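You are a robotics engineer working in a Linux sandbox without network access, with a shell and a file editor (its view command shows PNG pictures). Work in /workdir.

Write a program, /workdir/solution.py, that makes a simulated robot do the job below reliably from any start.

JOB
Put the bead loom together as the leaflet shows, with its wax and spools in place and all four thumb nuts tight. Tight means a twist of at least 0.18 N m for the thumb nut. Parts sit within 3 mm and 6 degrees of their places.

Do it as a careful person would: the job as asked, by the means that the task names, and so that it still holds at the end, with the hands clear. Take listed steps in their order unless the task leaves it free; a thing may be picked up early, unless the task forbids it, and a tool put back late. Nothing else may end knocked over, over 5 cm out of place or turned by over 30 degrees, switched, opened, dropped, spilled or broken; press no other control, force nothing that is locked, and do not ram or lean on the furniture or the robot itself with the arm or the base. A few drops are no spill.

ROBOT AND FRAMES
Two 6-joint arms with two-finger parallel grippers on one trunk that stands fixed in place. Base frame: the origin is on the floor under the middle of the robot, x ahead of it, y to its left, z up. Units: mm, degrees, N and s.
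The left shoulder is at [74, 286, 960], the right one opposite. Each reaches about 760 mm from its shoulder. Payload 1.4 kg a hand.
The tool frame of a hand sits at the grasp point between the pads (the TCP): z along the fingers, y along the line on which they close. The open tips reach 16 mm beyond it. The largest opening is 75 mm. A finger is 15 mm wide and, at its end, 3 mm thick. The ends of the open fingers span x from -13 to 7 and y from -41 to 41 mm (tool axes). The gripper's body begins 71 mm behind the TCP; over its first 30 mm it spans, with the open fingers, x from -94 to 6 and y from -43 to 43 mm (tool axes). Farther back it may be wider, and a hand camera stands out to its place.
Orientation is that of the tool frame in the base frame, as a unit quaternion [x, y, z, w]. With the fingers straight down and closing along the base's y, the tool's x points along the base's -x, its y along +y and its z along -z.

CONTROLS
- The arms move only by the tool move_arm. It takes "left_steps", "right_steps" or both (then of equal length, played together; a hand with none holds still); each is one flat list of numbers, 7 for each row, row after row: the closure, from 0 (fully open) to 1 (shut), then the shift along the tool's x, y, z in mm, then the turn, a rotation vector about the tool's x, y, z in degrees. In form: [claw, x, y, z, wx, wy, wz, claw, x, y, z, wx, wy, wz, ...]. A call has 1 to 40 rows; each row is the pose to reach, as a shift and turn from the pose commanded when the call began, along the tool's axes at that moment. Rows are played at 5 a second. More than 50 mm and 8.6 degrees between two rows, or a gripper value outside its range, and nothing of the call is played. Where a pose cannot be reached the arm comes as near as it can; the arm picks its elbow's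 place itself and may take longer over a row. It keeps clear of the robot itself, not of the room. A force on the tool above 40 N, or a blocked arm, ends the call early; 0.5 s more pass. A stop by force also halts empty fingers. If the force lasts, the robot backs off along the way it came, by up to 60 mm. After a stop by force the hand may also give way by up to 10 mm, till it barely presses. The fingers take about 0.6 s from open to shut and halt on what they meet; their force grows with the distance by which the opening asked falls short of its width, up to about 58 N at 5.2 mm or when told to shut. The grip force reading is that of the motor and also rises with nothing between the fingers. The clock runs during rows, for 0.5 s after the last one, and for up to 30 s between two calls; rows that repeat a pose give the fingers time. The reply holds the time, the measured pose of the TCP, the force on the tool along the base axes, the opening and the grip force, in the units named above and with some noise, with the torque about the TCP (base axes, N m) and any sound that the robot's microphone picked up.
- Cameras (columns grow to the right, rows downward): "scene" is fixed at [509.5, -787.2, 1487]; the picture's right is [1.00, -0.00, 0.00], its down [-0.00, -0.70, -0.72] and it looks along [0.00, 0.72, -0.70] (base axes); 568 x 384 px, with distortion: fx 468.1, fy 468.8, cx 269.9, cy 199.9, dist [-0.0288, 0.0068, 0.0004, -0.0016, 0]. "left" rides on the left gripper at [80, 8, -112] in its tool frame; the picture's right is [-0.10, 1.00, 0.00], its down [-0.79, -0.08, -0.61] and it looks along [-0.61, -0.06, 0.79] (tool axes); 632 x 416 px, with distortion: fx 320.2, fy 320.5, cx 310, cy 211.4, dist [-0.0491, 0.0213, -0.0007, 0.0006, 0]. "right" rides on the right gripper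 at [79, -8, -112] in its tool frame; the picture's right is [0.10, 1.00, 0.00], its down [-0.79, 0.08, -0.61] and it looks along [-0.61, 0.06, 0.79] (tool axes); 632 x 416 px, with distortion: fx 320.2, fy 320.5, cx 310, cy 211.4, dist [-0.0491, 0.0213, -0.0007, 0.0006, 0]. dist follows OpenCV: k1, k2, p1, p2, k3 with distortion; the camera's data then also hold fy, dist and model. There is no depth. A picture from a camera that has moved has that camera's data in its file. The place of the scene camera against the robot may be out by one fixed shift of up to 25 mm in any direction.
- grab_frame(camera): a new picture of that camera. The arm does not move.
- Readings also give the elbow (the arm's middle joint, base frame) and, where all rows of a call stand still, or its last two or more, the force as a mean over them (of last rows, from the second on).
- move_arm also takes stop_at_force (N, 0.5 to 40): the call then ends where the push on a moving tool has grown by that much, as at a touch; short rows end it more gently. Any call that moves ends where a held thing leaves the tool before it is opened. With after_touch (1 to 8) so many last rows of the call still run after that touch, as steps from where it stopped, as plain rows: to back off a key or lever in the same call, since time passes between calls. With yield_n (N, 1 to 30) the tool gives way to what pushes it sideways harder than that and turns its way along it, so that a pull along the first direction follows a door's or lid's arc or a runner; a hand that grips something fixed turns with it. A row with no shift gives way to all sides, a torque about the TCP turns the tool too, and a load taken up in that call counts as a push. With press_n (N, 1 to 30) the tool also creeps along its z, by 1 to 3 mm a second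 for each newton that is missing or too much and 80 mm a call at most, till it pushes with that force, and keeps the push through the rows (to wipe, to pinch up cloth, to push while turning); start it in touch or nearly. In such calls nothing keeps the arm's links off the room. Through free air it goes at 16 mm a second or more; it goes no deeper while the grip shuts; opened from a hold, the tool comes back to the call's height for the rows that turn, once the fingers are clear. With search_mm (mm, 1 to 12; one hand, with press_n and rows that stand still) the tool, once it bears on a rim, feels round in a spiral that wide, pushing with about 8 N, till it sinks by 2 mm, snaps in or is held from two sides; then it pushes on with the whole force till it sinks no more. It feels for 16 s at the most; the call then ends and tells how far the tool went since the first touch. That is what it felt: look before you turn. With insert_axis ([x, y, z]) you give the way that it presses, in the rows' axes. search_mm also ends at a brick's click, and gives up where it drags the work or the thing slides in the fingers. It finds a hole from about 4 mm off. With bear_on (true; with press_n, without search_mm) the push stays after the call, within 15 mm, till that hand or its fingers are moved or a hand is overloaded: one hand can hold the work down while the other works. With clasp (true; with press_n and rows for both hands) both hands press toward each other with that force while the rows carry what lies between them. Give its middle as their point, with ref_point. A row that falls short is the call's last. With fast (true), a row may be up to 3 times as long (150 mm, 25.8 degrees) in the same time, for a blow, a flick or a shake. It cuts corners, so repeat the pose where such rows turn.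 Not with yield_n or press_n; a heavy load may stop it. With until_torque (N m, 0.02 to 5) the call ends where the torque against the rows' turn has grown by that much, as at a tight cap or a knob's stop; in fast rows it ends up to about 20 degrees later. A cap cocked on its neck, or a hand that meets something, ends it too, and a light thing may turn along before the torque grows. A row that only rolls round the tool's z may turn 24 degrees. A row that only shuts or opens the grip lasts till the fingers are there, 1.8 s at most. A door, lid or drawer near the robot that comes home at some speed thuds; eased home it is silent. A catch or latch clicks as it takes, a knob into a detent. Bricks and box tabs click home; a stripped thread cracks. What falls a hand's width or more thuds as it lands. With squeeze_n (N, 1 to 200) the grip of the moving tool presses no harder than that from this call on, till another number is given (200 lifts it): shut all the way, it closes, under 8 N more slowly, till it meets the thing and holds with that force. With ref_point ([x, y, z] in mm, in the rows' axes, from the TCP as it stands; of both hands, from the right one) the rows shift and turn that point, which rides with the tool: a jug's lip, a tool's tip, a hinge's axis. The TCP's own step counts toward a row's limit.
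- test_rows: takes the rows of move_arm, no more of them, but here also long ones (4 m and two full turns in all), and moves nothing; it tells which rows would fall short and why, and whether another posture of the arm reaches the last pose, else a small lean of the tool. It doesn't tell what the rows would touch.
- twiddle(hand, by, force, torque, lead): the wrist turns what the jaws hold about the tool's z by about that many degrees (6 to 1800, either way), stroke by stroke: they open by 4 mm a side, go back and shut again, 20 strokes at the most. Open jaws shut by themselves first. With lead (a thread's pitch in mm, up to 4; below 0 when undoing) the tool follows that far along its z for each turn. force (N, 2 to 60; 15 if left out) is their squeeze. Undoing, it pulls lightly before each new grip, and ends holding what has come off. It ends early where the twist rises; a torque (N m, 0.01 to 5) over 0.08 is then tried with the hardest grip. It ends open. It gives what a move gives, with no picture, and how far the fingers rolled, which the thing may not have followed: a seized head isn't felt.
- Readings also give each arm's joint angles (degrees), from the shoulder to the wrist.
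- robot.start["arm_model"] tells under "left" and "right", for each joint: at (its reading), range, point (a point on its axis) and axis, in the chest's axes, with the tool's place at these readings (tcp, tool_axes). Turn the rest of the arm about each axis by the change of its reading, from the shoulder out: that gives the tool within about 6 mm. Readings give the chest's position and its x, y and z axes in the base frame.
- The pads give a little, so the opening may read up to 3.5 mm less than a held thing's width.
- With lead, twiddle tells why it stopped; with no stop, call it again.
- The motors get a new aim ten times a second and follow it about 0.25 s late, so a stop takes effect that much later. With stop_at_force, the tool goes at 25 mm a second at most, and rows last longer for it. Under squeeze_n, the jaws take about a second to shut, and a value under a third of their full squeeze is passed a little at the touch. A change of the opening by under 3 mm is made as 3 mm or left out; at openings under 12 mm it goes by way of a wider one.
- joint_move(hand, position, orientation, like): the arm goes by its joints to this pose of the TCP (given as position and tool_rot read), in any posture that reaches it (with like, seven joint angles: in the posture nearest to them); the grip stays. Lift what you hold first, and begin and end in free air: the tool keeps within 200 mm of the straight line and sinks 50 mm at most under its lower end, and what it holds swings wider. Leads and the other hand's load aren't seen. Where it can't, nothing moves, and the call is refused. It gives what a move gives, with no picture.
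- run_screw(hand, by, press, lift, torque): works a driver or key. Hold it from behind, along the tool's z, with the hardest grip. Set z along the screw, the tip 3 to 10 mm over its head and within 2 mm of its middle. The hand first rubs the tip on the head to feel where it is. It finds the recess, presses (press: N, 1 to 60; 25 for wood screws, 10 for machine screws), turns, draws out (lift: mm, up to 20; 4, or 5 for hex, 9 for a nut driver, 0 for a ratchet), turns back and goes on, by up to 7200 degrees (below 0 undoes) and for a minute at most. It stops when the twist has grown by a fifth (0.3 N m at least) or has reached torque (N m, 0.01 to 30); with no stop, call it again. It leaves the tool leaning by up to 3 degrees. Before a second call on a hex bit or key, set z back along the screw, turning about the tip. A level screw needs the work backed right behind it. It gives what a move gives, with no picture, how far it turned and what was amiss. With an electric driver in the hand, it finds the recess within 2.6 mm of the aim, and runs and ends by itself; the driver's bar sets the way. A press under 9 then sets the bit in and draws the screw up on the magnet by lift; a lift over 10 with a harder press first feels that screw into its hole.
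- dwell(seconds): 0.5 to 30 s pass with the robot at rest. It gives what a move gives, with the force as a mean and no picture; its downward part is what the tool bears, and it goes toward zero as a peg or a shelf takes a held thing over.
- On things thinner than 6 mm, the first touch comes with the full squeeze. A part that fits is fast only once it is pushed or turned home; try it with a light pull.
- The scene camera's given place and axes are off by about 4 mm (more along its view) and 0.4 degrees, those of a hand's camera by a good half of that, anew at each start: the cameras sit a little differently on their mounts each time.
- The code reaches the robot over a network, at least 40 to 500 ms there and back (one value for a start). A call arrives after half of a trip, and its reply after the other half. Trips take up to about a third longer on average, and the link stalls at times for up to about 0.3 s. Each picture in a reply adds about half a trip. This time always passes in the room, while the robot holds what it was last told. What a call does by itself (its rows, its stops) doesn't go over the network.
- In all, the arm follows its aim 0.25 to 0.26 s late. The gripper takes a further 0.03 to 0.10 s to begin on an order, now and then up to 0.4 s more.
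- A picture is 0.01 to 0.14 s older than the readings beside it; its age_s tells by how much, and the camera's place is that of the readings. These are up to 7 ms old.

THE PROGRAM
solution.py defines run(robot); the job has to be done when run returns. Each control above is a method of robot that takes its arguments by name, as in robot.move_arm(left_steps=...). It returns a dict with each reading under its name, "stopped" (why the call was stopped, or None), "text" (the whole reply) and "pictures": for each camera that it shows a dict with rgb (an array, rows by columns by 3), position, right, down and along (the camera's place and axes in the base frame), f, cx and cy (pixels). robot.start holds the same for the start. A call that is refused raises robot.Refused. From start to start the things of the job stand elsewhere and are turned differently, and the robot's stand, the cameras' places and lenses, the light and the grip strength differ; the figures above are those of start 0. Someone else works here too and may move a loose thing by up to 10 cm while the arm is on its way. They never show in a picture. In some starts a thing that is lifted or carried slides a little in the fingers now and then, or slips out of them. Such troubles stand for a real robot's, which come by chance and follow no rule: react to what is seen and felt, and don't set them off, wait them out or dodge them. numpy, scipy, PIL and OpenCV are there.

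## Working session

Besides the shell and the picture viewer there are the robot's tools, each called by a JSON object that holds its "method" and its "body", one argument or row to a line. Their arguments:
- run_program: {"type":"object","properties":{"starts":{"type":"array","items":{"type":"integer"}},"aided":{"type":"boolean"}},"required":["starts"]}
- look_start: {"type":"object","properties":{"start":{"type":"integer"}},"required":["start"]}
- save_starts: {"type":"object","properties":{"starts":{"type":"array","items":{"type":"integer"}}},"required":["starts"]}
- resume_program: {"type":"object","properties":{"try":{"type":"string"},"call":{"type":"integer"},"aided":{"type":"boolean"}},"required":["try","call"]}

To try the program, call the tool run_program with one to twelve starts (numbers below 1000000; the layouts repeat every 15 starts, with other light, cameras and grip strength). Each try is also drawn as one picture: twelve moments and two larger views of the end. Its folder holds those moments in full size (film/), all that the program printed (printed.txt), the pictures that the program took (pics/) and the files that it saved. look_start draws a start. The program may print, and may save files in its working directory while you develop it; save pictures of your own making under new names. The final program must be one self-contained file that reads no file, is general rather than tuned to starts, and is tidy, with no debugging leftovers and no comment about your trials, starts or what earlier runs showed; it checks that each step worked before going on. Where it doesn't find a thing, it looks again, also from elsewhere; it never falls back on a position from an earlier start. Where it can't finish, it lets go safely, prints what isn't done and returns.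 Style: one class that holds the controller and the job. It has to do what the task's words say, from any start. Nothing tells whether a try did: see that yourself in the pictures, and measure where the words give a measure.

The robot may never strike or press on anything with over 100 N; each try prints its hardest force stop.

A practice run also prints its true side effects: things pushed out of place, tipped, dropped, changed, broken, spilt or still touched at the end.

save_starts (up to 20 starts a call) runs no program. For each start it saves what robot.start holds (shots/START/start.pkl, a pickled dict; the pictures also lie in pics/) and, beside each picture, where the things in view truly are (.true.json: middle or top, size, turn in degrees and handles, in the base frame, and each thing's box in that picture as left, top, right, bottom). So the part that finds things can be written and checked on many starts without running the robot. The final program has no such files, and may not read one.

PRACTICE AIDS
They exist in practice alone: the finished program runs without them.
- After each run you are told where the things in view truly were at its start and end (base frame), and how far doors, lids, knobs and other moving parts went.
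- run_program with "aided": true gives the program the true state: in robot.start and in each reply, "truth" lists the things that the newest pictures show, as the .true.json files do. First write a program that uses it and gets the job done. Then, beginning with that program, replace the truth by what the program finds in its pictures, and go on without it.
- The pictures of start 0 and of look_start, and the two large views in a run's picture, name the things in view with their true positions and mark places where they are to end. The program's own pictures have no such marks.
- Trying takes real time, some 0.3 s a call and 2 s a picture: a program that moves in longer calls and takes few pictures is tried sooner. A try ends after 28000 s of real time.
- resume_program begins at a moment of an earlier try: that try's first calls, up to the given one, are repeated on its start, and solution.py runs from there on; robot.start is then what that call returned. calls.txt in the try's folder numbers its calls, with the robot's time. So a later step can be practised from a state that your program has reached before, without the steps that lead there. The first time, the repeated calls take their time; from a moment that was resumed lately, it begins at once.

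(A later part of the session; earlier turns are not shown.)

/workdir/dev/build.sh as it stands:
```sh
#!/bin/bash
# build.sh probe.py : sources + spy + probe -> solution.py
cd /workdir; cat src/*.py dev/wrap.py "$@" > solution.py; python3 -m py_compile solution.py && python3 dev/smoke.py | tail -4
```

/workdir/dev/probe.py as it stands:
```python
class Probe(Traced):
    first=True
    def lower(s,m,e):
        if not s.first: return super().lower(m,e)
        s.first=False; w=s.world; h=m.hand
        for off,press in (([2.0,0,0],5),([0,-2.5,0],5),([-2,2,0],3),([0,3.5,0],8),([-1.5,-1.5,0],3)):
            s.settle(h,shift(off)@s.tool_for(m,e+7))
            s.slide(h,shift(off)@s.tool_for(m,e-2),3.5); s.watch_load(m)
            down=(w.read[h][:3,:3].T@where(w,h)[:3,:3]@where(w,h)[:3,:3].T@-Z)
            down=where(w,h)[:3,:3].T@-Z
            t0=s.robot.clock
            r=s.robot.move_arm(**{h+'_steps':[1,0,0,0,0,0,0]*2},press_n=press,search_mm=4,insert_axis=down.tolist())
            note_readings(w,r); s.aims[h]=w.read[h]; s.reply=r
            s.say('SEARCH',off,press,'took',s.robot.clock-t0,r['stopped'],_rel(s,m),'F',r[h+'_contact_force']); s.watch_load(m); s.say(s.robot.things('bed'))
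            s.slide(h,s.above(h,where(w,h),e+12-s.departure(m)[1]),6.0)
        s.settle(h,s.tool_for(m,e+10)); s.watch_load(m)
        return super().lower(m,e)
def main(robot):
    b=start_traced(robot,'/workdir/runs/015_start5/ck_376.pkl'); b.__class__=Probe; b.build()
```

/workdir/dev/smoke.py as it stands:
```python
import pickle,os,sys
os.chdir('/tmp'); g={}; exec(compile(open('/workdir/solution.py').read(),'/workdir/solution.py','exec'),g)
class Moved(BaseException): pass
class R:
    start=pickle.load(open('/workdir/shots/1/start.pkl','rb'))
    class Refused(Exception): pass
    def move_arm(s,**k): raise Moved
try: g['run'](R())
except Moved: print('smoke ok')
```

{"method": "run_program", "body": {
  "starts": [188,189,190,191,192,193,194,195,196,197,198,199]
}}

```text
start 188: the program ran to its end; ended at 1221 s after 700 calls; force stops 0; side effects: none; picture: runs/068_start188/film.png
truly, at the start (base frame, mm): loom bed middle [460.0, 140.0, 784.0], turned -90.0 degrees; thread wax middle [377.0, -82.0, 750.0], turned -137.0 degrees; warp spool middle [301.0, -131.0, 760.0], turned 90.0 degrees; loom side middle [653.0, 301.0, 763.0], turned -98.0 degrees; warp roller middle [424.0, 475.0, 763.0], turned -87.0 degrees; comb bar middle [501.0, -78.0, 749.0], turned 90.0 degrees; warp spool middle [403.0, -272.0, 760.0], turned -92.0 degrees; loom side middle [648.0, -28.0, 763.0], turned -77.0 degrees; warp roller middle [428.0, 415.0, 763.0], turned -87.0 degrees; comb bar middle [500.0, -163.0, 749.0], turned -109.0 degrees; thumb nut middle [537.0, 344.0, 748.0], turned 90.0 degrees; thumb nut middle [353.0, 169.0, 748.0], turned -51.0 degrees; thumb nut middle [313.0, -2.0, 748.0], turned -114.0 degrees; thumb nut middle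 [350.0, 53.0, 748.0], turned -33.0 degrees; roller rest middle [426.0, 445.0, 753.0], turned -87.0 degrees
truly, at the end (base frame, mm): loom bed middle [458.0, 142.0, 784.0], turned -90.0 degrees; thread wax middle [458.0, 142.0, 768.0], turned -113.0 degrees; warp spool middle [457.0, 190.0, 778.0], turned -48.0 degrees; loom side middle [408.0, 141.0, 781.0], turned 90.0 degrees; warp roller middle [459.0, 23.0, 789.0], turned -89.0 degrees; comb bar middle [458.0, 221.0, 813.0], turned 90.0 degrees; warp spool middle [458.0, 92.0, 778.0], turned 11.0 degrees; loom side middle [508.0, 142.0, 781.0], turned -90.0 degrees; warp roller middle [459.0, 259.0, 789.0], turned -90.0 degrees; comb bar middle [457.0, 62.0, 813.0], turned -90.0 degrees; thumb nut middle [408.0, 61.0, 824.0], turned -169.0 degrees; thumb nut middle [508.0, 62.0, 824.0], turned -83.0 degrees; thumb nut middle [507.0, 222.0, 824.0], turned 171.0 degrees; roller rest middle [426.0, 443.0, 753.0], turned -87.0 degrees
Setback: the wax stands elsewhere.
Setback: the wax stands elsewhere.
Thumb nut tight: 6.2 turns, 0.48 N m at the wrist.
Thumb nut tight: 6.2 turns, 0.51 N m at the wrist.
Thumb nut tight: 6.2 turns, 0.49 N m at the wrist.
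Thumb nut tight: 6.2 turns, 0.33 N m at the wrist.
The loom is assembled.

start 189: the program ran to its end; ended at 1260 s after 680 calls; force stops 0; side effects: none; picture: runs/068_start189/film.png
truly, at the start (base frame, mm): loom bed middle [397.0, 186.0, 784.0], turned -93.0 degrees; thread wax middle [264.0, -126.0, 750.0], turned 19.0 degrees; warp spool middle [283.0, 192.0, 760.0], turned -179.0 degrees; loom side middle [576.0, 355.0, 763.0], turned -79.0 degrees; warp roller middle [341.0, 501.0, 763.0], turned -72.0 degrees; comb bar middle [514.0, -153.0, 749.0], turned -12.0 degrees; warp spool middle [439.0, -8.0, 760.0], turned 177.0 degrees; loom side middle [589.0, -3.0, 763.0], turned -79.0 degrees; warp roller middle [360.0, 444.0, 763.0], turned -72.0 degrees; comb bar middle [444.0, -254.0, 749.0], turned -92.0 degrees; thumb nut middle [575.0, 173.0, 748.0], turned -129.0 degrees; thumb nut middle [275.0, 124.0, 748.0], turned -49.0 degrees; thumb nut middle [330.0, -91.0, 748.0], turned -174.0 degrees; thumb nut middle [316.0, -25.0, 748.0], turned -126.0 degrees; roller rest middle [350.0, 473.0, 753.0], turned -72.0 degrees
truly, at the end (base frame, mm): loom bed middle [398.0, 186.0, 784.0], turned -93.0 degrees; thread wax middle [398.0, 186.0, 768.0], turned 9.0 degrees; warp spool middle [400.0, 235.0, 778.0], turned 162.0 degrees; loom side middle [349.0, 188.0, 781.0], turned 87.0 degrees; warp roller middle [392.0, 69.0, 789.0], turned -93.0 degrees; comb bar middle [402.0, 265.0, 813.0], turned 87.0 degrees; warp spool middle [396.0, 137.0, 778.0], turned 169.0 degrees; loom side middle [449.0, 184.0, 781.0], turned -92.0 degrees; warp roller middle [405.0, 304.0, 789.0], turned -93.0 degrees; comb bar middle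 [394.0, 106.0, 813.0], turned -92.0 degrees; thumb nut middle [445.0, 104.0, 824.0], turned 167.0 degrees; thumb nut middle [345.0, 108.0, 824.0], turned -65.0 degrees; thumb nut middle [452.0, 264.0, 824.0], turned -142.0 degrees; thumb nut middle [352.0, 268.0, 824.0], turned -106.0 degrees; roller rest middle [350.0, 471.0, 753.0], turned -72.0 degrees
Thumb nut tight: 6.2 turns, 0.29 N m at the wrist.
Thumb nut tight: 6.2 turns, 0.66 N m at the wrist.
Thumb nut tight: 6.2 turns, 0.34 N m at the wrist.
Thumb nut tight: 6.5 turns, 0.24 N m at the wrist.
The loom is assembled.

start 190: the program ran to its end; ended at 996 s after 447 calls; force stops 0; side effects: none; picture: runs/068_start190/film.png
truly, at the start (base frame, mm): loom bed middle [423.0, 48.0, 784.0], turned -46.0 degrees; thread wax middle [468.0, -243.0, 750.0], turned 130.0 degrees; warp spool middle [483.0, -170.0, 760.0], turned 139.0 degrees; loom side middle [373.0, 300.0, 763.0], turned -60.0 degrees; warp roller middle [206.0, 214.0, 763.0], turned -52.0 degrees; comb bar middle [638.0, -69.0, 749.0], turned 27.0 degrees; warp spool middle [530.0, -261.0, 760.0], turned -78.0 degrees; loom side middle [620.0, 71.0, 763.0], turned 139.0 degrees; warp roller middle [243.0, 167.0, 763.0], turned -52.0 degrees; comb bar middle [599.0, -356.0, 749.0], turned -77.0 degrees; thumb nut middle [388.0, -68.0, 748.0], turned 41.0 degrees; thumb nut middle [264.0, -7.0, 748.0], turned 65.0 degrees; thumb nut middle [316.0, -100.0, 748.0], turned 18.0 degrees; thumb nut middle [582.0, -155.0, 748.0], turned 14.0 degrees; roller rest middle [224.0, 191.0, 753.0], turned -52.0 degrees
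truly, at the end (base frame, mm): loom bed middle [423.0, 48.0, 784.0], turned -46.0 degrees; thread wax middle [423.0, 48.0, 768.0], turned 156.0 degrees; warp spool middle [389.0, 84.0, 778.0], turned 178.0 degrees; loom side middle [371.0, 299.0, 749.0], turned -54.0 degrees; warp roller middle [206.0, 214.0, 763.0], turned -52.0 degrees; comb bar middle [638.0, -69.0, 749.0], turned 27.0 degrees; warp spool middle [457.0, 13.0, 778.0], turned 162.0 degrees; loom side middle [371.0, 473.0, 763.0], turned -154.0 degrees; warp roller middle [243.0, 167.0, 763.0], turned -52.0 degrees; comb bar middle [599.0, -356.0, 749.0], turned -77.0 degrees; thumb nut middle [388.0, -68.0, 748.0], turned 41.0 degrees; thumb nut middle [264.0, -7.0, 748.0], turned 65.0 degrees; thumb nut middle [316.0, -100.0, 748.0], turned 18.0 degrees; thumb nut middle [582.0, -155.0, 748.0], turned 14.0 degrees; sealed bead pot middle [318.0, 686.0, 779.0], turned -45.0 degrees; sealed bead pot middle [406.0, 634.0, 779.0], turned -39.0 degrees
Setback: the side isn't where it was.
Setback: the side doesn't go into its place.
Setback: the hand bears on something.
Setback: the side doesn't go into its place.
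Setback: the hand bears on something.
Setback: the hand bears on something.
Setback: the side doesn't go into its place.
Setback: the hand bears on something.
Setback: the side doesn't go into its place.
Giving up: the side doesn't go into its place.
Not done: 2 x side not in place; 2 x roller not in place; 2 x comb not in place; 4 x nut not in place; 4 x nut not tight.

start 191: the program ran to its end; ended at 1183 s after 701 calls; force stops 0; side effects: none; picture: runs/068_start191/film.png
truly, at the start (base frame, mm): loom bed middle [410.0, -10.0, 784.0], turned -90.0 degrees; thread wax middle [255.0, -15.0, 750.0], turned -139.0 degrees; warp spool middle [359.0, -344.0, 760.0], turned 79.0 degrees; loom side middle [579.0, 248.0, 763.0], turned 59.0 degrees; warp roller middle [330.0, 322.0, 763.0], turned -81.0 degrees; comb bar middle [357.0, -438.0, 749.0], turned -139.0 degrees; warp spool middle [246.0, -249.0, 760.0], turned 147.0 degrees; loom side middle [527.0, -259.0, 763.0], turned -97.0 degrees; warp roller middle [339.0, 263.0, 763.0], turned -81.0 degrees; comb bar middle [624.0, -253.0, 749.0], turned -164.0 degrees; thumb nut middle [267.0, -141.0, 748.0], turned -174.0 degrees; thumb nut middle [250.0, -194.0, 748.0], turned 87.0 degrees; thumb nut middle [429.0, -208.0, 748.0], turned 37.0 degrees; thumb nut middle [345.0, -235.0, 748.0], turned 144.0 degrees; roller rest middle [334.0, 293.0, 753.0], turned -81.0 degrees
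truly, at the end (base frame, mm): loom bed middle [409.0, -10.0, 784.0], turned -90.0 degrees; warp spool middle [409.0, -59.0, 778.0], turned 145.0 degrees; loom side middle [459.0, -10.0, 781.0], turned -90.0 degrees; warp roller middle [409.0, 108.0, 789.0], turned -90.0 degrees; comb bar middle [409.0, -89.0, 813.0], turned -89.0 degrees; warp spool middle [409.0, 39.0, 778.0], turned -14.0 degrees; loom side middle [359.0, -10.0, 781.0], turned -90.0 degrees; warp roller middle [411.0, -127.0, 789.0], turned -90.0 degrees; comb bar middle [408.0, 70.0, 813.0], turned -90.0 degrees; thumb nut middle [458.0, 70.0, 824.0], turned -148.0 degrees; thumb nut middle [358.0, 70.0, 824.0], turned -80.0 degrees; thumb nut middle [359.0, -90.0, 824.0], turned -174.0 degrees; thumb nut middle [459.0, -90.0, 824.0], turned -80.0 degrees; roller rest middle [334.0, 293.0, 753.0], turned -81.0 degrees
Thumb nut tight: 6.3 turns, 0.32 N m at the wrist.
Thumb nut tight: 6.2 turns, 0.56 N m at the wrist.
Thumb nut tight: 6.2 turns, 0.28 N m at the wrist.
Thumb nut tight: 6.2 turns, 0.39 N m at the wrist.
The loom is assembled.

start 192: the program ran to its end; ended at 1171 s after 707 calls; force stops 0; side effects: none; picture: runs/068_start192/film.png
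truly, at the start (base frame, mm): loom bed middle [452.0, 73.0, 784.0], turned -91.0 degrees; thread wax middle [318.0, 72.0, 750.0], turned -132.0 degrees; warp spool middle [377.0, -181.0, 760.0], turned 79.0 degrees; loom side middle [632.0, 291.0, 763.0], turned 83.0 degrees; warp roller middle [479.0, 357.0, 763.0], turned -92.0 degrees; comb bar middle [409.0, -380.0, 749.0], turned 98.0 degrees; warp spool middle [308.0, -261.0, 760.0], turned -69.0 degrees; loom side middle [597.0, -27.0, 763.0], turned -101.0 degrees; warp roller middle [477.0, 297.0, 763.0], turned -92.0 degrees; comb bar middle [498.0, -235.0, 749.0], turned -128.0 degrees; thumb nut middle [295.0, -145.0, 748.0], turned 24.0 degrees; thumb nut middle [573.0, 161.0, 748.0], turned -103.0 degrees; thumb nut middle [335.0, 143.0, 748.0], turned -112.0 degrees; thumb nut middle [380.0, -267.0, 748.0], turned -118.0 degrees; roller rest middle [478.0, 328.0, 753.0], turned -92.0 degrees
truly, at the end (base frame, mm): loom bed middle [452.0, 72.0, 784.0], turned -91.0 degrees; thread wax middle [451.0, 73.0, 768.0], turned -138.0 degrees; warp spool middle [452.0, 122.0, 778.0], turned 120.0 degrees; loom side middle [502.0, 71.0, 781.0], turned -91.0 degrees; warp roller middle [450.0, -45.0, 789.0], turned -91.0 degrees; comb bar middle [450.0, -8.0, 813.0], turned 89.0 degrees; warp spool middle [451.0, 24.0, 778.0], turned 129.0 degrees; loom side middle [402.0, 73.0, 781.0], turned -91.0 degrees; warp roller middle [454.0, 190.0, 789.0], turned -91.0 degrees; comb bar middle [453.0, 153.0, 813.0], turned -91.0 degrees; thumb nut middle [401.0, -7.0, 824.0], turned 62.0 degrees; thumb nut middle [502.0, 152.0, 824.0], turned -119.0 degrees; thumb nut middle [402.0, 153.0, 824.0], turned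 43.0 degrees; thumb nut middle [501.0, -8.0, 824.0], turned -57.0 degrees; roller rest middle [477.0, 327.0, 753.0], turned -92.0 degrees
Thumb nut tight: 6.2 turns, 0.40 N m at the wrist.
Thumb nut tight: 6.2 turns, 0.56 N m at the wrist.
Thumb nut tight: 6.2 turns, 0.41 N m at the wrist.
Setback: stopped in row 1 (left hand): the held thing left the tool.
Thumb nut tight: 6.2 turns, 0.41 N m at the wrist.
The loom is assembled.

start 193: the program ran to its end; ended at 1064 s after 644 calls; force stops 0; side effects: none; picture: runs/068_start193/film.png
truly, at the start (base frame, mm): loom bed middle [360.0, -210.0, 784.0], turned -90.0 degrees; thread wax middle [258.0, -475.0, 750.0], turned 11.0 degrees; warp spool middle [385.0, -558.0, 760.0], turned -30.0 degrees; loom side middle [537.0, -26.0, 763.0], turned 91.0 degrees; warp roller middle [298.0, 121.0, 763.0], turned -100.0 degrees; comb bar middle [397.0, -447.0, 749.0], turned 64.0 degrees; warp spool middle [255.0, -571.0, 760.0], turned 71.0 degrees; loom side middle [520.0, -321.0, 763.0], turned -94.0 degrees; warp roller middle [287.0, 62.0, 763.0], turned -100.0 degrees; comb bar middle [485.0, -563.0, 749.0], turned 177.0 degrees; thumb nut middle [241.0, -224.0, 748.0], turned -4.0 degrees; thumb nut middle [209.0, -410.0, 748.0], turned 148.0 degrees; thumb nut middle [217.0, -278.0, 748.0], turned 119.0 degrees; thumb nut middle [241.0, -148.0, 748.0], turned -104.0 degrees; roller rest middle [293.0, 93.0, 753.0], turned -100.0 degrees
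truly, at the end (base frame, mm): loom bed middle [360.0, -210.0, 784.0], turned -90.0 degrees; thread wax middle [360.0, -211.0, 768.0], turned -66.0 degrees; loom side middle [411.0, -210.0, 781.0], turned 90.0 degrees; warp roller middle [360.0, -92.0, 789.0], turned -90.0 degrees; comb bar middle [361.0, -291.0, 813.0], turned 90.0 degrees; warp spool middle [361.0, -259.0, 778.0], turned -79.0 degrees; loom side middle [310.0, -211.0, 781.0], turned 90.0 degrees; warp roller middle [360.0, -329.0, 789.0], turned -90.0 degrees; thumb nut middle [310.0, -291.0, 824.0], turned -116.0 degrees; thumb nut middle [410.0, -290.0, 824.0], turned -176.0 degrees; roller rest middle [292.0, 91.0, 753.0], turned -101.0 degrees
Thumb nut tight: 6.2 turns, 0.34 N m at the wrist.
Thumb nut tight: 6.2 turns, 0.44 N m at the wrist.
Thumb nut tight: 6.2 turns, 0.44 N m at the wrist.
Thumb nut tight: 6.2 turns, 0.46 N m at the wrist.
The loom is assembled.

start 194: the program ran to its end; ended at 1616 s after 825 calls; force stops 0; side effects: none; picture: runs/068_start194/film.png
truly, at the start (base frame, mm): loom bed middle [455.0, 70.0, 784.0], turned -81.0 degrees; thread wax middle [551.0, -235.0, 750.0], turned 178.0 degrees; warp spool middle [357.0, -370.0, 760.0], turned -14.0 degrees; loom side middle [667.0, 314.0, 763.0], turned -95.0 degrees; warp roller middle [465.0, 362.0, 763.0], turned -92.0 degrees; comb bar middle [485.0, -183.0, 749.0], turned -93.0 degrees; warp spool middle [359.0, -283.0, 760.0], turned 103.0 degrees; loom side middle [645.0, -144.0, 763.0], turned -99.0 degrees; warp roller middle [464.0, 302.0, 763.0], turned -92.0 degrees; comb bar middle [550.0, -355.0, 749.0], turned 88.0 degrees; thumb nut middle [649.0, 30.0, 748.0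], turned 119.0 degrees; thumb nut middle [310.0, 95.0, 748.0], turned -70.0 degrees; thumb nut middle [321.0, -184.0, 748.0], turned -107.0 degrees; thumb nut middle [307.0, -75.0, 748.0], turned -114.0 degrees; roller rest middle [464.0, 333.0, 753.0], turned -92.0 degrees
truly, at the end (base frame, mm): loom bed middle [455.0, 70.0, 784.0], turned -81.0 degrees; thread wax middle [455.0, 70.0, 768.0], turned -154.0 degrees; warp spool middle [463.0, 22.0, 778.0], turned -131.0 degrees; loom side middle [406.0, 61.0, 781.0], turned 99.0 degrees; warp roller middle [473.0, -46.0, 789.0], turned -80.0 degrees; comb bar middle [468.0, -9.0, 813.0], turned -81.0 degrees; warp spool middle [447.0, 118.0, 778.0], turned 83.0 degrees; loom side middle [505.0, 78.0, 781.0], turned -81.0 degrees; warp roller middle [436.0, 186.0, 789.0], turned -80.0 degrees; comb bar middle [441.0, 149.0, 813.0], turned 99.0 degrees; thumb nut middle [491.0, 157.0, 824.0], turned 87.0 degrees; thumb nut middle [392.0, 141.0, 824.0], turned 76.0 degrees; thumb nut middle [418.0, -17.0, 824.0], turned -81.0 degrees; thumb nut middle [517.0, -1.0, 824.0], turned -101.0 degrees; roller rest middle [464.0, 332.0, 753.0], turned -92.0 degrees
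Thumb nut tight: 6.2 turns, 0.37 N m at the wrist.
Thumb nut tight: 6.2 turns, 0.41 N m at the wrist.
Thumb nut tight: 6.2 turns, 0.27 N m at the wrist.
Thumb nut tight: 6.2 turns, 0.66 N m at the wrist.
The loom is assembled.

start 195: the program ran to its end; ended at 1291 s after 774 calls; force stops 0; side effects: none; picture: runs/068_start195/film.png
truly, at the start (base frame, mm): loom bed middle [443.0, -31.0, 784.0], turned -47.0 degrees; thread wax middle [547.0, -338.0, 750.0], turned -150.0 degrees; warp spool middle [621.0, -196.0, 760.0], turned -11.0 degrees; loom side middle [507.0, 104.0, 763.0], turned 126.0 degrees; warp roller middle [222.0, 193.0, 763.0], turned -70.0 degrees; comb bar middle [729.0, -364.0, 749.0], turned -179.0 degrees; warp spool middle [603.0, -286.0, 760.0], turned -105.0 degrees; loom side middle [540.0, 189.0, 763.0], turned -46.0 degrees; warp roller middle [243.0, 136.0, 763.0], turned -70.0 degrees; comb bar middle [671.0, -89.0, 749.0], turned -132.0 degrees; thumb nut middle [299.0, -42.0, 748.0], turned -47.0 degrees; thumb nut middle [310.0, -118.0, 748.0], turned 111.0 degrees; thumb nut middle [448.0, -235.0, 748.0], turned 70.0 degrees; thumb nut middle [760.0, -183.0, 748.0], turned -40.0 degrees; roller rest middle [232.0, 165.0, 753.0], turned -70.0 degrees; leaflet middle [686.0, 236.0, 873.0], turned -48.0 degrees
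truly, at the end (base frame, mm): loom bed middle [445.0, -30.0, 784.0], turned -47.0 degrees; thread wax middle [444.0, -30.0, 768.0], turned -76.0 degrees; warp spool middle [478.0, -66.0, 778.0], turned 14.0 degrees; loom side middle [482.0, 4.0, 781.0], turned 133.0 degrees; warp roller middle [364.0, 55.0, 789.0], turned -47.0 degrees; comb bar middle [500.0, -88.0, 813.0], turned -47.0 degrees; warp spool middle [411.0, 6.0, 778.0], turned -68.0 degrees; loom side middle [409.0, -64.0, 781.0], turned -47.0 degrees; warp roller middle [525.0, -116.0, 789.0], turned -47.0 degrees; comb bar middle [391.0, 28.0, 813.0], turned -47.0 degrees; thumb nut middle [427.0, 63.0, 824.0], turned -86.0 degrees; thumb nut middle [354.0, -5.0, 824.0], turned 108.0 degrees; thumb nut middle [463.0, -123.0, 824.0], turned 42.0 degrees; thumb nut middle [536.0, -54.0, 824.0], turned -95.0 degrees; sealed bead pot middle [389.0, 615.0, 779.0], turned -45.0 degrees; sealed bead pot middle [460.0, 559.0, 779.0], turned -45.0 degrees
Setback: stopped in row 5 (right hand): the held thing left the tool.
Setback: stopped in row 4 (left hand): the held thing left the tool.
Thumb nut tight: 6.2 turns, 0.45 N m at the wrist.
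Thumb nut tight: 6.2 turns, 0.30 N m at the wrist.
Thumb nut tight: 6.2 turns, 0.47 N m at the wrist.
Thumb nut tight: 6.3 turns, 0.48 N m at the wrist.
The loom is assembled.

start 196: the program ran to its end; ended at 1548 s after 905 calls; force stops 0; side effects: none; picture: runs/068_start196/film.png
truly, at the start (base frame, mm): loom bed middle [460.0, 240.0, 784.0], turned -90.0 degrees; thread wax middle [546.0, 45.0, 750.0], turned -18.0 degrees; warp spool middle [334.0, 98.0, 760.0], turned -72.0 degrees; loom side middle [652.0, 281.0, 763.0], turned 102.0 degrees; warp roller middle [378.0, 563.0, 763.0], turned -78.0 degrees; comb bar middle [425.0, -4.0, 749.0], turned 158.0 degrees; warp spool middle [397.0, -113.0, 760.0], turned -139.0 degrees; loom side middle [620.0, -57.0, 763.0], turned 91.0 degrees; warp roller middle [391.0, 505.0, 763.0], turned -78.0 degrees; comb bar middle [468.0, -208.0, 749.0], turned 103.0 degrees; thumb nut middle [313.0, 378.0, 748.0], turned 86.0 degrees; thumb nut middle [300.0, 285.0, 748.0], turned -147.0 degrees; thumb nut middle [317.0, 232.0, 748.0], turned -59.0 degrees; thumb nut middle [308.0, -18.0, 748.0], turned -84.0 degrees; roller rest middle [385.0, 535.0, 753.0], turned -78.0 degrees
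truly, at the end (base frame, mm): loom bed middle [459.0, 240.0, 784.0], turned -91.0 degrees; thread wax middle [459.0, 239.0, 768.0], turned -1.0 degrees; warp spool middle [460.0, 289.0, 778.0], turned 163.0 degrees; loom side middle [410.0, 241.0, 781.0], turned 89.0 degrees; warp roller middle [458.0, 122.0, 789.0], turned -91.0 degrees; comb bar middle [461.0, 321.0, 813.0], turned -91.0 degrees; warp spool middle [458.0, 191.0, 778.0], turned -117.0 degrees; loom side middle [509.0, 240.0, 781.0], turned 89.0 degrees; warp roller middle [460.0, 358.0, 789.0], turned -91.0 degrees; comb bar middle [459.0, 161.0, 813.0], turned 89.0 degrees; thumb nut middle [508.0, 159.0, 824.0], turned -103.0 degrees; thumb nut middle [510.0, 319.0, 824.0], turned -119.0 degrees; thumb nut middle [408.0, 161.0, 824.0], turned 108.0 degrees; roller rest middle [384.0, 532.0, 753.0], turned -78.0 degrees
Setback: the left hand fell short of its aim.
Thumb nut tight: 6.2 turns, 0.34 N m at the wrist.
Thumb nut tight: 6.2 turns, 0.61 N m at the wrist.
Setback: stopped in row 10 (left hand): the held thing left the tool.
Thumb nut tight: 6.2 turns, 0.32 N m at the wrist.
Setback: stopped in row 12 (left hand): the held thing left the tool.
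Thumb nut tight: 6.2 turns, 0.43 N m at the wrist.
The loom is assembled.

start 197: the program ran to its end; ended at 1374 s after 744 calls; force stops 0; side effects: none; picture: runs/068_start197/film.png
truly, at the start (base frame, mm): loom bed middle [453.0, -17.0, 784.0], turned -41.0 degrees; thread wax middle [652.0, -390.0, 750.0], turned 45.0 degrees; warp spool middle [653.0, -100.0, 760.0], turned -63.0 degrees; loom side middle [560.0, 146.0, 763.0], turned 139.0 degrees; warp roller middle [266.0, 207.0, 763.0], turned -39.0 degrees; comb bar middle [706.0, -283.0, 749.0], turned -24.0 degrees; warp spool middle [571.0, -333.0, 760.0], turned 131.0 degrees; loom side middle [620.0, 7.0, 763.0], turned -44.0 degrees; warp roller middle [313.0, 170.0, 763.0], turned -39.0 degrees; comb bar middle [675.0, -223.0, 749.0], turned -45.0 degrees; thumb nut middle [515.0, -228.0, 748.0], turned 165.0 degrees; thumb nut middle [563.0, -256.0, 748.0], turned -68.0 degrees; thumb nut middle [471.0, 145.0, 748.0], turned 71.0 degrees; thumb nut middle [634.0, -342.0, 748.0], turned 143.0 degrees; roller rest middle [289.0, 189.0, 753.0], turned -39.0 degrees; leaflet middle [629.0, 297.0, 873.0], turned -43.0 degrees
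truly, at the end (base frame, mm): loom bed middle [454.0, -17.0, 784.0], turned -42.0 degrees; thread wax middle [455.0, -17.0, 768.0], turned 87.0 degrees; warp spool middle [491.0, -50.0, 778.0], turned -69.0 degrees; loom side middle [421.0, -54.0, 781.0], turned 138.0 degrees; warp roller middle [366.0, 61.0, 789.0], turned -42.0 degrees; comb bar middle [515.0, -69.0, 813.0], turned -42.0 degrees; warp spool middle [418.0, 15.0, 778.0], turned 174.0 degrees; loom side middle [488.0, 20.0, 781.0], turned -42.0 degrees; warp roller middle [542.0, -96.0, 789.0], turned -42.0 degrees; comb bar middle [395.0, 36.0, 813.0], turned -42.0 degrees; thumb nut middle [361.0, -1.0, 824.0], turned 5.0 degrees; thumb nut middle [481.0, -107.0, 824.0], turned 85.0 degrees; thumb nut middle [428.0, 74.0, 824.0], turned -152.0 degrees; thumb nut middle [547.0, -32.0, 824.0], turned 146.0 degrees; sealed bead pot middle [389.0, 615.0, 779.0], turned -45.0 degrees; sealed bead pot middle [460.0, 559.0, 779.0], turned -45.0 degrees
Thumb nut tight: 6.2 turns, 0.43 N m at the wrist.
Thumb nut tight: 6.2 turns, 0.28 N m at the wrist.
Thumb nut tight: 6.3 turns, 0.42 N m at the wrist.
Thumb nut tight: 6.2 turns, 0.33 N m at the wrist.
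The loom is assembled.

start 198: the program ran to its end; ended at 1332 s after 828 calls; force stops 0; side effects: none; picture: runs/068_start198/film.png
truly, at the start (base frame, mm): loom bed middle [462.0, 23.0, 784.0], turned 132.0 degrees; thread wax middle [494.0, -273.0, 750.0], turned -11.0 degrees; warp spool middle [313.0, -128.0, 760.0], turned 122.0 degrees; loom side middle [444.0, 218.0, 763.0], turned 144.0 degrees; warp roller middle [207.0, 233.0, 763.0], turned -57.0 degrees; comb bar middle [593.0, -210.0, 749.0], turned -35.0 degrees; warp spool middle [720.0, -207.0, 760.0], turned 71.0 degrees; loom side middle [660.0, -16.0, 763.0], turned -44.0 degrees; warp roller middle [240.0, 183.0, 763.0], turned -57.0 degrees; comb bar middle [651.0, -415.0, 749.0], turned -120.0 degrees; thumb nut middle [293.0, 16.0, 748.0], turned 124.0 degrees; thumb nut middle [287.0, -76.0, 748.0], turned 44.0 degrees; thumb nut middle [337.0, -21.0, 748.0], turned 59.0 degrees; thumb nut middle [373.0, -59.0, 748.0], turned 96.0 degrees; roller rest middle [223.0, 209.0, 753.0], turned -57.0 degrees
truly, at the end (base frame, mm): loom bed middle [463.0, 23.0, 784.0], turned 131.0 degrees; thread wax middle [462.0, 22.0, 768.0], turned 24.0 degrees; warp spool middle [431.0, 60.0, 778.0], turned 146.0 degrees; loom side middle [425.0, -10.0, 781.0], turned 131.0 degrees; warp roller middle [540.0, -66.0, 789.0], turned -49.0 degrees; comb bar middle [410.0, 83.0, 813.0], turned -49.0 degrees; warp spool middle [494.0, -14.0, 778.0], turned 70.0 degrees; loom side middle [501.0, 56.0, 781.0], turned -49.0 degrees; warp roller middle [386.0, 112.0, 789.0], turned -49.0 degrees; comb bar middle [516.0, -38.0, 813.0], turned -49.0 degrees; thumb nut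 middle [448.0, 116.0, 824.0], turned 62.0 degrees; thumb nut middle [478.0, -71.0, 824.0], turned -147.0 degrees; thumb nut middle [372.0, 50.0, 824.0], turned -147.0 degrees; thumb nut middle [553.0, -5.0, 824.0], turned 30.0 degrees; sealed bead pot middle [353.0, 651.0, 779.0], turned -45.0 degrees; sealed bead pot middle [424.0, 594.0, 779.0], turned -45.0 degrees
Thumb nut tight: 6.4 turns, 0.36 N m at the wrist.
Thumb nut tight: 6.6 turns, 0.27 N m at the wrist.
Thumb nut tight: 6.5 turns, 0.28 N m at the wrist.
Thumb nut tight: 6.2 turns, 0.45 N m at the wrist.
The loom is assembled.

start 199: the program ran to its end; ended at 1160 s after 735 calls; force stops 0; side effects: none; picture: runs/068_start199/film.png
truly, at the start (base frame, mm): loom bed middle [404.0, -9.0, 784.0], turned 128.0 degrees; thread wax middle [570.0, -300.0, 750.0], turned 127.0 degrees; warp spool middle [615.0, -386.0, 760.0], turned -62.0 degrees; loom side middle [410.0, 271.0, 763.0], turned 125.0 degrees; warp roller middle [242.0, 235.0, 763.0], turned -37.0 degrees; comb bar middle [614.0, -227.0, 749.0], turned -153.0 degrees; warp spool middle [520.0, -247.0, 760.0], turned -127.0 degrees; loom side middle [664.0, -8.0, 763.0], turned -48.0 degrees; warp roller middle [290.0, 199.0, 763.0], turned -37.0 degrees; comb bar middle [657.0, -134.0, 749.0], turned 49.0 degrees; thumb nut middle [406.0, -214.0, 748.0], turned -85.0 degrees; thumb nut middle [292.0, -82.0, 748.0], turned -37.0 degrees; thumb nut middle [508.0, 108.0, 748.0], turned 175.0 degrees; thumb nut middle [679.0, -303.0, 748.0], turned -132.0 degrees; roller rest middle [265.0, 217.0, 753.0], turned -37.0 degrees; leaflet middle [721.0, 211.0, 873.0], turned -45.0 degrees
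truly, at the end (base frame, mm): loom bed middle [404.0, -9.0, 784.0], turned 128.0 degrees; thread wax middle [404.0, -9.0, 768.0], turned 172.0 degrees; warp spool middle [374.0, 30.0, 778.0], turned -5.0 degrees; loom side middle [365.0, -39.0, 781.0], turned 128.0 degrees; warp roller middle [331.0, 84.0, 789.0], turned -52.0 degrees; comb bar middle [454.0, -72.0, 813.0], turned -52.0 degrees; warp spool middle [434.0, -48.0, 778.0], turned 84.0 degrees; loom side middle [443.0, 23.0, 781.0], turned -52.0 degrees; warp roller middle [476.0, -101.0, 789.0], turned -52.0 degrees; comb bar middle [354.0, 55.0, 813.0], turned 128.0 degrees; thumb nut middle [315.0, 23.0, 824.0], turned 86.0 degrees; thumb nut middle [414.0, -102.0, 824.0], turned -50.0 degrees; thumb nut middle [394.0, 85.0, 824.0], turned 137.0 degrees; thumb nut middle [493.0, -41.0, 824.0], turned -131.0 degrees; sealed bead pot middle [353.0, 651.0, 779.0], turned -45.0 degrees; sealed bead pot middle [424.0, 594.0, 779.0], turned -45.0 degrees
Thumb nut tight: 6.5 turns, 0.28 N m at the wrist.
Thumb nut tight: 6.5 turns, 0.31 N m at the wrist.
Thumb nut tight: 6.2 turns, 0.36 N m at the wrist.
Thumb nut tight: 6.2 turns, 0.43 N m at the wrist.
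The loom is assembled.
```

```bash
cd /workdir; ls runs/068_start190; ls runs/068_start190/pics | wc -l; ls runs/068_start190/pics | head -8; sed -n 1,6p runs/068_start190/calls.txt | cut -c1-200; cmp solution.py /tmp/solution_068.py && echo same
```

```text
calls.txt
film
film.png
pics
printed.txt
solution.py
280
000_left.json
000_left.png
000_right.json
000_right.png
000_scene.json
000_scene.png
004_left.json
004_left.png
1 10.2 s move_arm
2 12.4 s move_arm
3 12.6 s grab_frame
4 16.9 s move_arm
5 17.1 s grab_frame
6 21.4 s move_arm
same
```

View /workdir/runs/068_start190/film.png

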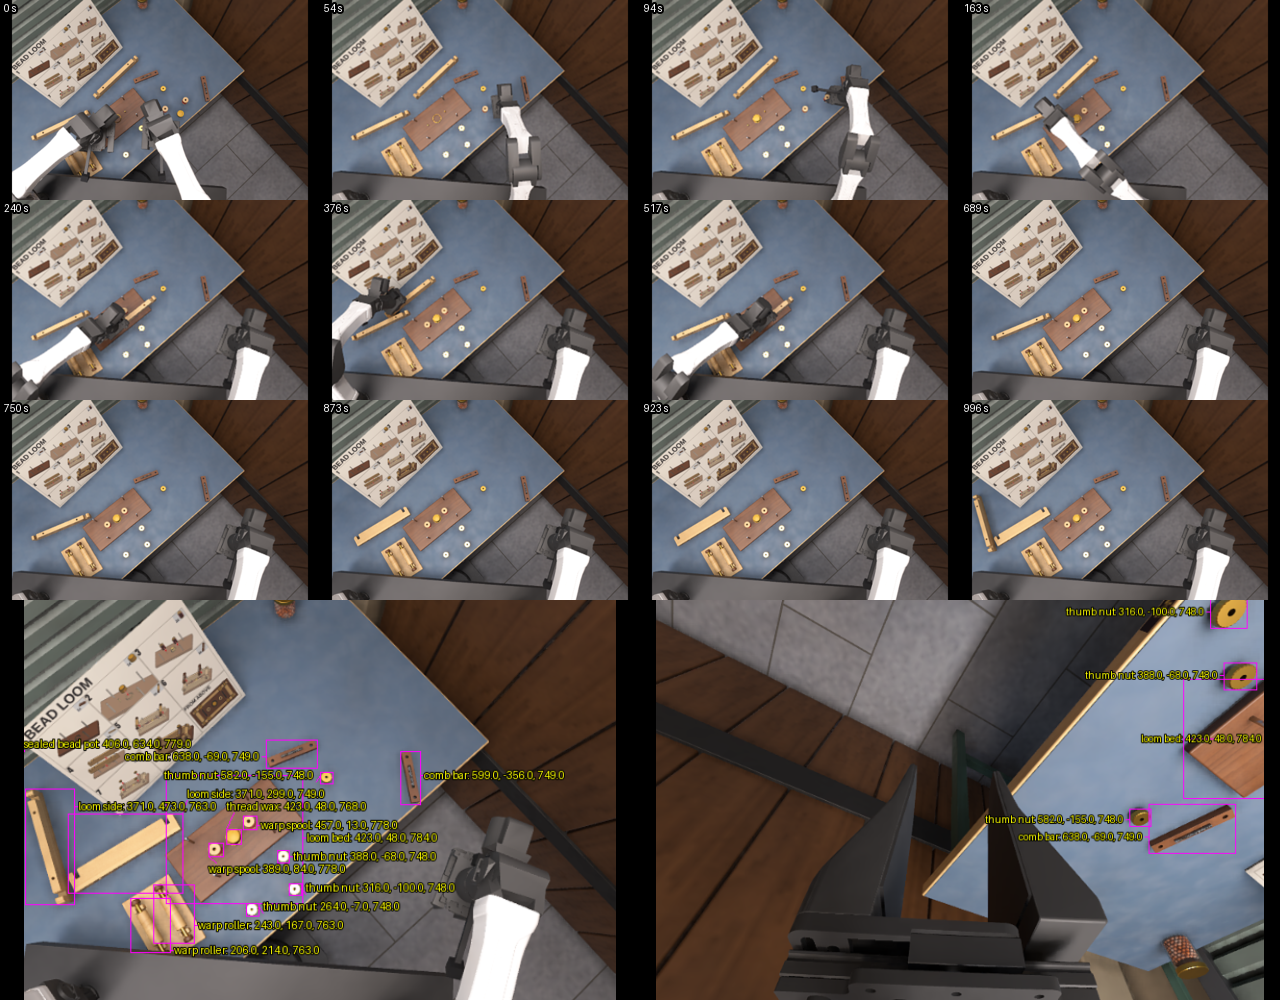

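```bash
cd /workdir; echo "def main(robot): start_traced(robot,stop_after='side',patience=3).build()" > dev/part.py; dev/build.sh dev/trace.py dev/part.py; grep -n grab runs/068_start190/calls.txt | awk '{print $1,$2}' | tr '\n' ' ' | cut -c1-900; ls runs/068_start190/pics/*.png | xargs -n1 basename | tr '\n' ' ' | cut -c1-1500
```

```text
real time 6 cpu 7
smoke ok
3:3 12.6 5:5 17.1 7:7 21.6 10:10 28.2 12:12 32.8 14:14 36.5 16:16 39.6 18:18 43.8 20:20 48.1 25:25 56.0 27:27 62.8 29:29 66.7 36:36 75.2 38:38 82.3 40:40 85.8 45:45 94.1 48:48 104.3 50:50 108.5 59:59 120.3 61:61 127.2 63:63 131.0 68:68 139.4 70:70 145.7 72:72 150.8 75:75 156.4 79:79 162.7 83:83 169.2 86:86 182.3 89:89 191.8 91:91 196.8 96:96 205.8 98:98 211.3 102:102 220.1 108:108 228.2 111:111 234.0 113:113 237.9 119:119 246.0 122:122 251.6 124:124 255.4 130:130 263.7 133:133 269.6 135:135 273.6 141:141 281.8 144:144 287.4 146:146 291.2 152:152 299.4 155:155 304.9 157:157 308.7 163:163 316.9 166:166 322.4 168:168 326.4 174:174 334.5 177:177 339.9 179:179 343.8 185:185 352.1 190:190 364.0 195:195 375.8 199:199 383.8 202:202 389.3 208:208 397.2 210:210 401.7 214:214 410.4 219:219 418.8 221:221 423.5 224:224 429.7 230:230 437.5 233:233 441.8 236:236 447.9 238:238 451.1 240:240 454.5 246:24
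000_left.png 000_right.png 000_scene.png 004_left.png 007_left.png 009_left.png 013_right.png 016_right.png 018_right.png 021_scene.png 023_right.png 026_right.png 032_right.png 035_right.png 037_right.png 046_right.png 049_right.png 051_right.png 058_right.png 062_right.png 065_right.png 075_right.png 078_right.png 080_right.png 086_right.png 089_right.png 091_right.png 095_right.png 100_right.png 104_right.png 108_left.png 112_left.png 114_left.png 120_left.png 122_left.png 127_left.png 134_left.png 137_left.png 139_left.png 146_left.png 149_left.png 152_left.png 158_left.png 162_left.png 164_left.png 170_left.png 174_left.png 176_left.png 182_left.png 186_left.png 188_left.png 194_left.png 198_left.png 200_left.png 206_left.png 210_left.png 212_left.png 218_left.png 224_left.png 230_left.png 234_left.png 237_left.png 244_left.png 246_left.png 250_left.png 256_left.png 258_left.png 261_left.png 267_left.png 271_left.png 274_left.png 276_left.png 278_left.png 284_left.png 288_left.png 290_left.png 296_left.png 300_left.png 304_left.png 306_left.png 313_left.png 316_left.png 318_left.png 325_left.png 328_left.png 330_left.png 336_left.png 339_left.png 342_left.png 348_left.png 351_left.png 353_left.png 359_left.png 365_left.png 372_left.png 381_left.png 383_scene.png 385_left.png 387_scene.png 389_left.png 391_scene.png 393_left.png 395_scene.png 397_left.png 399_scene.png 401_left.png 403_scene.png 405_left.png 407_scene.png 409_left.png 411_scene.png 413_left.png 417_left.p
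```

{"method": "run_program", "body": {
  "starts": [190],
  "aided": true
}}

```text
start 190: the program ran to its end; ended at 688 s after 219 calls; force stops 0; side effects: none; picture: runs/069_start190/film.png
truly, at the start (base frame, mm): loom bed middle [423.0, 48.0, 784.0], turned -46.0 degrees; thread wax middle [468.0, -243.0, 750.0], turned 130.0 degrees; warp spool middle [483.0, -170.0, 760.0], turned 139.0 degrees; loom side middle [373.0, 300.0, 763.0], turned -60.0 degrees; warp roller middle [206.0, 214.0, 763.0], turned -52.0 degrees; comb bar middle [638.0, -69.0, 749.0], turned 27.0 degrees; warp spool middle [530.0, -261.0, 760.0], turned -78.0 degrees; loom side middle [620.0, 71.0, 763.0], turned 139.0 degrees; warp roller middle [243.0, 167.0, 763.0], turned -52.0 degrees; comb bar middle [599.0, -356.0, 749.0], turned -77.0 degrees; thumb nut middle [388.0, -68.0, 748.0], turned 41.0 degrees; thumb nut middle [264.0, -7.0, 748.0], turned 65.0 degrees; thumb nut middle [316.0, -100.0, 748.0], turned 18.0 degrees; thumb nut middle [582.0, -155.0, 748.0], turned 14.0 degrees; roller rest middle [224.0, 191.0, 753.0], turned -52.0 degrees
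truly, at the end (base frame, mm): loom bed middle [423.0, 48.0, 784.0], turned -46.0 degrees; thread wax middle [432.0, -231.0, 750.0], turned 113.0 degrees; warp spool middle [483.0, -170.0, 760.0], turned 139.0 degrees; loom side middle [373.0, 300.0, 763.0], turned -60.0 degrees; warp roller middle [206.0, 214.0, 763.0], turned -52.0 degrees; comb bar middle [638.0, -69.0, 749.0], turned 27.0 degrees; warp spool middle [530.0, -261.0, 760.0], turned -78.0 degrees; loom side middle [620.0, 71.0, 763.0], turned 139.0 degrees; warp roller middle [243.0, 167.0, 763.0], turned -52.0 degrees; comb bar middle [599.0, -356.0, 749.0], turned -77.0 degrees; thumb nut middle [388.0, -68.0, 748.0], turned 41.0 degrees; thumb nut middle [264.0, -7.0, 748.0], turned 65.0 degrees; thumb nut middle [316.0, -100.0, 748.0], turned 18.0 degrees; thumb nut middle [582.0, -155.0, 748.0], turned 14.0 degrees; sealed bead pot middle [389.0, 629.0, 779.0], turned -45.0 degrees; sealed bead pot middle [318.0, 686.0, 779.0], turned -45.0 degrees
Setback: the wax doesn't go into its place.
Setback: the wax doesn't go into its place.
Setback: the wax doesn't go into its place.
Setback: the wax doesn't go into its place.
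Giving up: the wax doesn't go into its place.
Not done: 1 x wax not in place; 2 x spool not in place; 2 x side not in place; 2 x roller not in place; 2 x comb not in place; 4 x nut not in place; 4
real time 773 cpu 160
```

```bash
cd /workdir; head -1 runs/069_start190/trace.txt; sed -n 2,40p runs/069_start190/trace.txt | cut -c1-200; python3 - <<'E'
import cv2,numpy as np
n=['108_left','112_left','134_left','139_left','146_left','152_left']
ims=[cv2.imread(f'/workdir/runs/068_start190/pics/{k}.png') for k in n]
for k,i in zip(n,ims): cv2.putText(i,k,(5,20),0,.7,(0,255,255),2)
cv2.imwrite('/workdir/v/a.png',np.vstack([np.hstack(ims[i:i+2]) for i in (0,2,4)]))
E
```

```text
[16 36s] SURVEY [('bed', 362, 67), ('leaflet', 558, 211), ('rest', 225, 187), ('side', 558, 89), ('side', 314, 319), ('comb', 534, -336), ('comb', 575, -50), ('roller', 244, 163), ('roller', 207, 210), ('spool', 537, -267), ('spool', 488, -175), ('wax', 474, -250), ('nut', 320, -105), ('nut', 267, -13), ('nut', 392, -73), ('nut', 589, -160)] unknown []
[16 36s] CHECKPOINT wax
[16 36s] TAKE wax right cost 1.0 lean 8 grip [-4.  0. 26.] askew  at [ 474. -250.  740.] -> seat [0. 0.] true ([468.0, -243.0, 750.0], 130.0, 0)
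[22 49s]   reached in 2 com14! spo70 spo71 wax70 nut71 err [0.4 0.1 0.1] elbow 97
[25 53s]     load 0.70/118  in hand [ 0.7  0.   0.8  0.1 -0.1 -0. ] rel [ 305.  -139.9   23.8] a0.9 bed None ([464.0, -244.0, 791.0], 131.0, 1)
[25 53s]   taken, width 31.0 ([464.0, -244.0, 791.0], 131.0, 1)
[28 64s]     load 0.69/119  in hand [ 0.7  0.1  0.9  0.1 -0.8 -0. ] rel [-1.6 -1.5 36.7] a0.7 bed 0.02 ([357.0, 71.0, 804.0], -12.0, 0)
[32 80s]     load 0.69/118  in hand [ 0.7  0.1  1.   0.1 -1.1 -0. ] rel [-0.3 -0.8 36. ] a0.5 bed 0.03 ([358.0, 71.0, 803.0], -12.0, 1)
[36 97s]     load 0.70/118  in hand [ 0.7  0.1  1.   0.1 -1.3 -0. ] rel [-0.4 -0.7 35.2] a0.3 bed 0.03 ([360.0, 70.0, 803.0], -12.0, 1)
[40 113s]     load 0.69/119  in hand [ 0.7  0.1  1.1  0.1 -1.4 -0. ] rel [ 0.4 -1.6 36.7] a0.2 bed 0.02 ([356.0, 71.0, 804.0], -12.0, 1)
[44 130s]     load 0.70/119  in hand [ 0.7  0.1  1.1  0.1 -1.4 -0. ] rel [-0.6 -2.1 34. ] a0.3 bed 0.03 ([356.0, 69.0, 801.0], -12.0, 1)
[48 146s]     load 0.69/119  in hand [ 0.7  0.1  1.1  0.1 -1.4 -0. ] rel [ 0.3 -0.2 36.6] a0.3 bed 0.02 ([360.0, 73.0, 804.0], -12.0, 1)
[52 163s]     load 0.69/118  in hand [ 0.7  0.1  1.2  0.  -1.4 -0. ] rel [-0.  -1.8 35.4] a0.3 bed 0.03 ([361.0, 68.0, 803.0], -12.0, 1)
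[56 180s]     load 0.71/118  in hand [ 0.7  0.1  1.2  0.  -1.4 -0. ] rel [ 2.8 -0.4 38.6] a0.4 bed 0.02 ([357.0, 72.0, 806.0], -12.0, 2)
Setback: the wax doesn't go into its place.
[58 188s] SET ASIDE right
[60 193s]     load 0.74/117  in hand  rel [ 1.9 -4.1 28.2] a1.0 bed None ([429.0, -236.0, 778.0], 141.0, 2)
[62 196s]     load 0.76/117  in hand  rel [-0.7 -1.2 10.1] a0.4 bed None ([431.0, -232.0, 760.0], 141.0, 1)
[63 198s]       down shake 0.0 [0.4 1.5 4.5] a0.2 F [-0.3, -0.2, 1.6] ([433.0, -232.0, 755.0], 141.0, 1)
[64 200s]       down shake 0.0 [ 0.2  0.9 -0.2] a0.2 F [1.1, -0.6, 2.0] ([433.0, -232.0, 750.0], 141.0, 1)
[67 202s]   released com11! spo72 spo73 wax72 nut72 ([433.0, -232.0, 750.0], 141.0, 0) bed [([423.0, 48.0, 784.0], -46.0, 0)]
[67 202s] CHECKPOINT wax
[67 202s] TAKE wax right cost 0.9 lean 8 grip [-4.  0. 26.] askew  at [ 438. -239.  740.] -> seat [0. 0.] true ([433.0, -232.0, 750.0], 141.0, 0)
[73 215s]   reached in 2 bed1! rol56 spo76 spo73 wax69 nut64 nut72 err [ 1.1 -0.3  0.2] elbow 108
[76 220s]     load 0.80/120  in hand [-0.3  0.2 -0.4  0.7  0.1 -0. ] rel [ 275.1 -154.9   25.7] a0.3 bed 0.00 ([433.0, -233.0, 793.0], 141.0, 0)
[76 220s]   taken, width 31.0 ([433.0, -233.0, 793.0], 141.0, 0)
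[78 226s]     load 0.69/121  in hand [-0.4  0.3 -0.1  0.7 -1.2 -0. ] rel [-0.5 -1.3 36.1] a1.5 bed 0.04 ([358.0, 71.0, 803.0], -155.0, 0)
[82 243s]     load 0.69/121  in hand [-0.5  0.2  0.   0.8 -1.3  0. ] rel [ 0.5 -1.1 36.4] a0.2 bed 0.04 ([358.0, 71.0, 803.0], -155.0, 2)
[86 259s]     load 0.70/121  in hand [-0.5  0.2  0.1  0.8 -1.3  0. ] rel [-0.5 -0.8 36.2] a0.2 bed 0.03 ([359.0, 71.0, 803.0], -155.0, 1)
[90 276s]     load 0.71/121  in hand [-0.6  0.2  0.2  0.9 -1.3  0. ] rel [ 1.7  1.2 39.1] a0.6 bed 0.01 ([359.0, 73.0, 806.0], -156.0, 2)
[94 293s]     load 0.68/121  in hand [-0.6  0.2  0.2  0.9 -1.3  0. ] rel [ 0.   0.3 36. ] a0.4 bed 0.02 ([358.0, 71.0, 803.0], -155.0, 2)
[98 309s]     load 0.70/121  in hand [-0.6  0.2  0.2  0.9 -1.3  0. ] rel [-0.1  0.1 39.1] a0.5 bed 0.02 ([360.0, 74.0, 806.0], -155.0, 2)
[102 326s]     load 0.69/121  in hand [-0.6  0.2  0.2  0.9 -1.3  0. ] rel [ 0.4 -0.8 34.5] a0.1 bed 0.03 ([362.0, 69.0, 801.0], -155.0, 1)
[106 342s]     load 0.71/121  in hand [-0.7  0.2  0.3  0.9 -1.3  0. ] rel [ 0.3  1.5 44.3] a1.0 bed 0.02 ([356.0, 75.0, 811.0], -155.0, 2)
Setback: the wax doesn't go into its place.
[108 350s] SET ASIDE right
[110 355s]     load 0.80/121  in hand  rel [-2.6  0.8 30.6] a0.7 bed 0.15 ([431.0, -234.0, 780.0], 137.0, 1)
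[112 359s]     load 0.79/122  in hand  rel [-0.2  1.6 11.5] a0.5 bed 0.35 ([431.0, -231.0, 761.0], 137.0, 1)
[113 361s]       down shake 0.0 [ 0.7 -2.   5.9] a0.4 F [-0.4, 0.0, 0.6] ([434.0, -230.0, 756.0], 137.0, 1)
[114 362s]       down shake 0.0 [ 0.7 -0.7  0.2] a0.3 F [-3.1, -0.7, 1.2] ([433.0, -230.0, 750.0], 137.0, 1)
```

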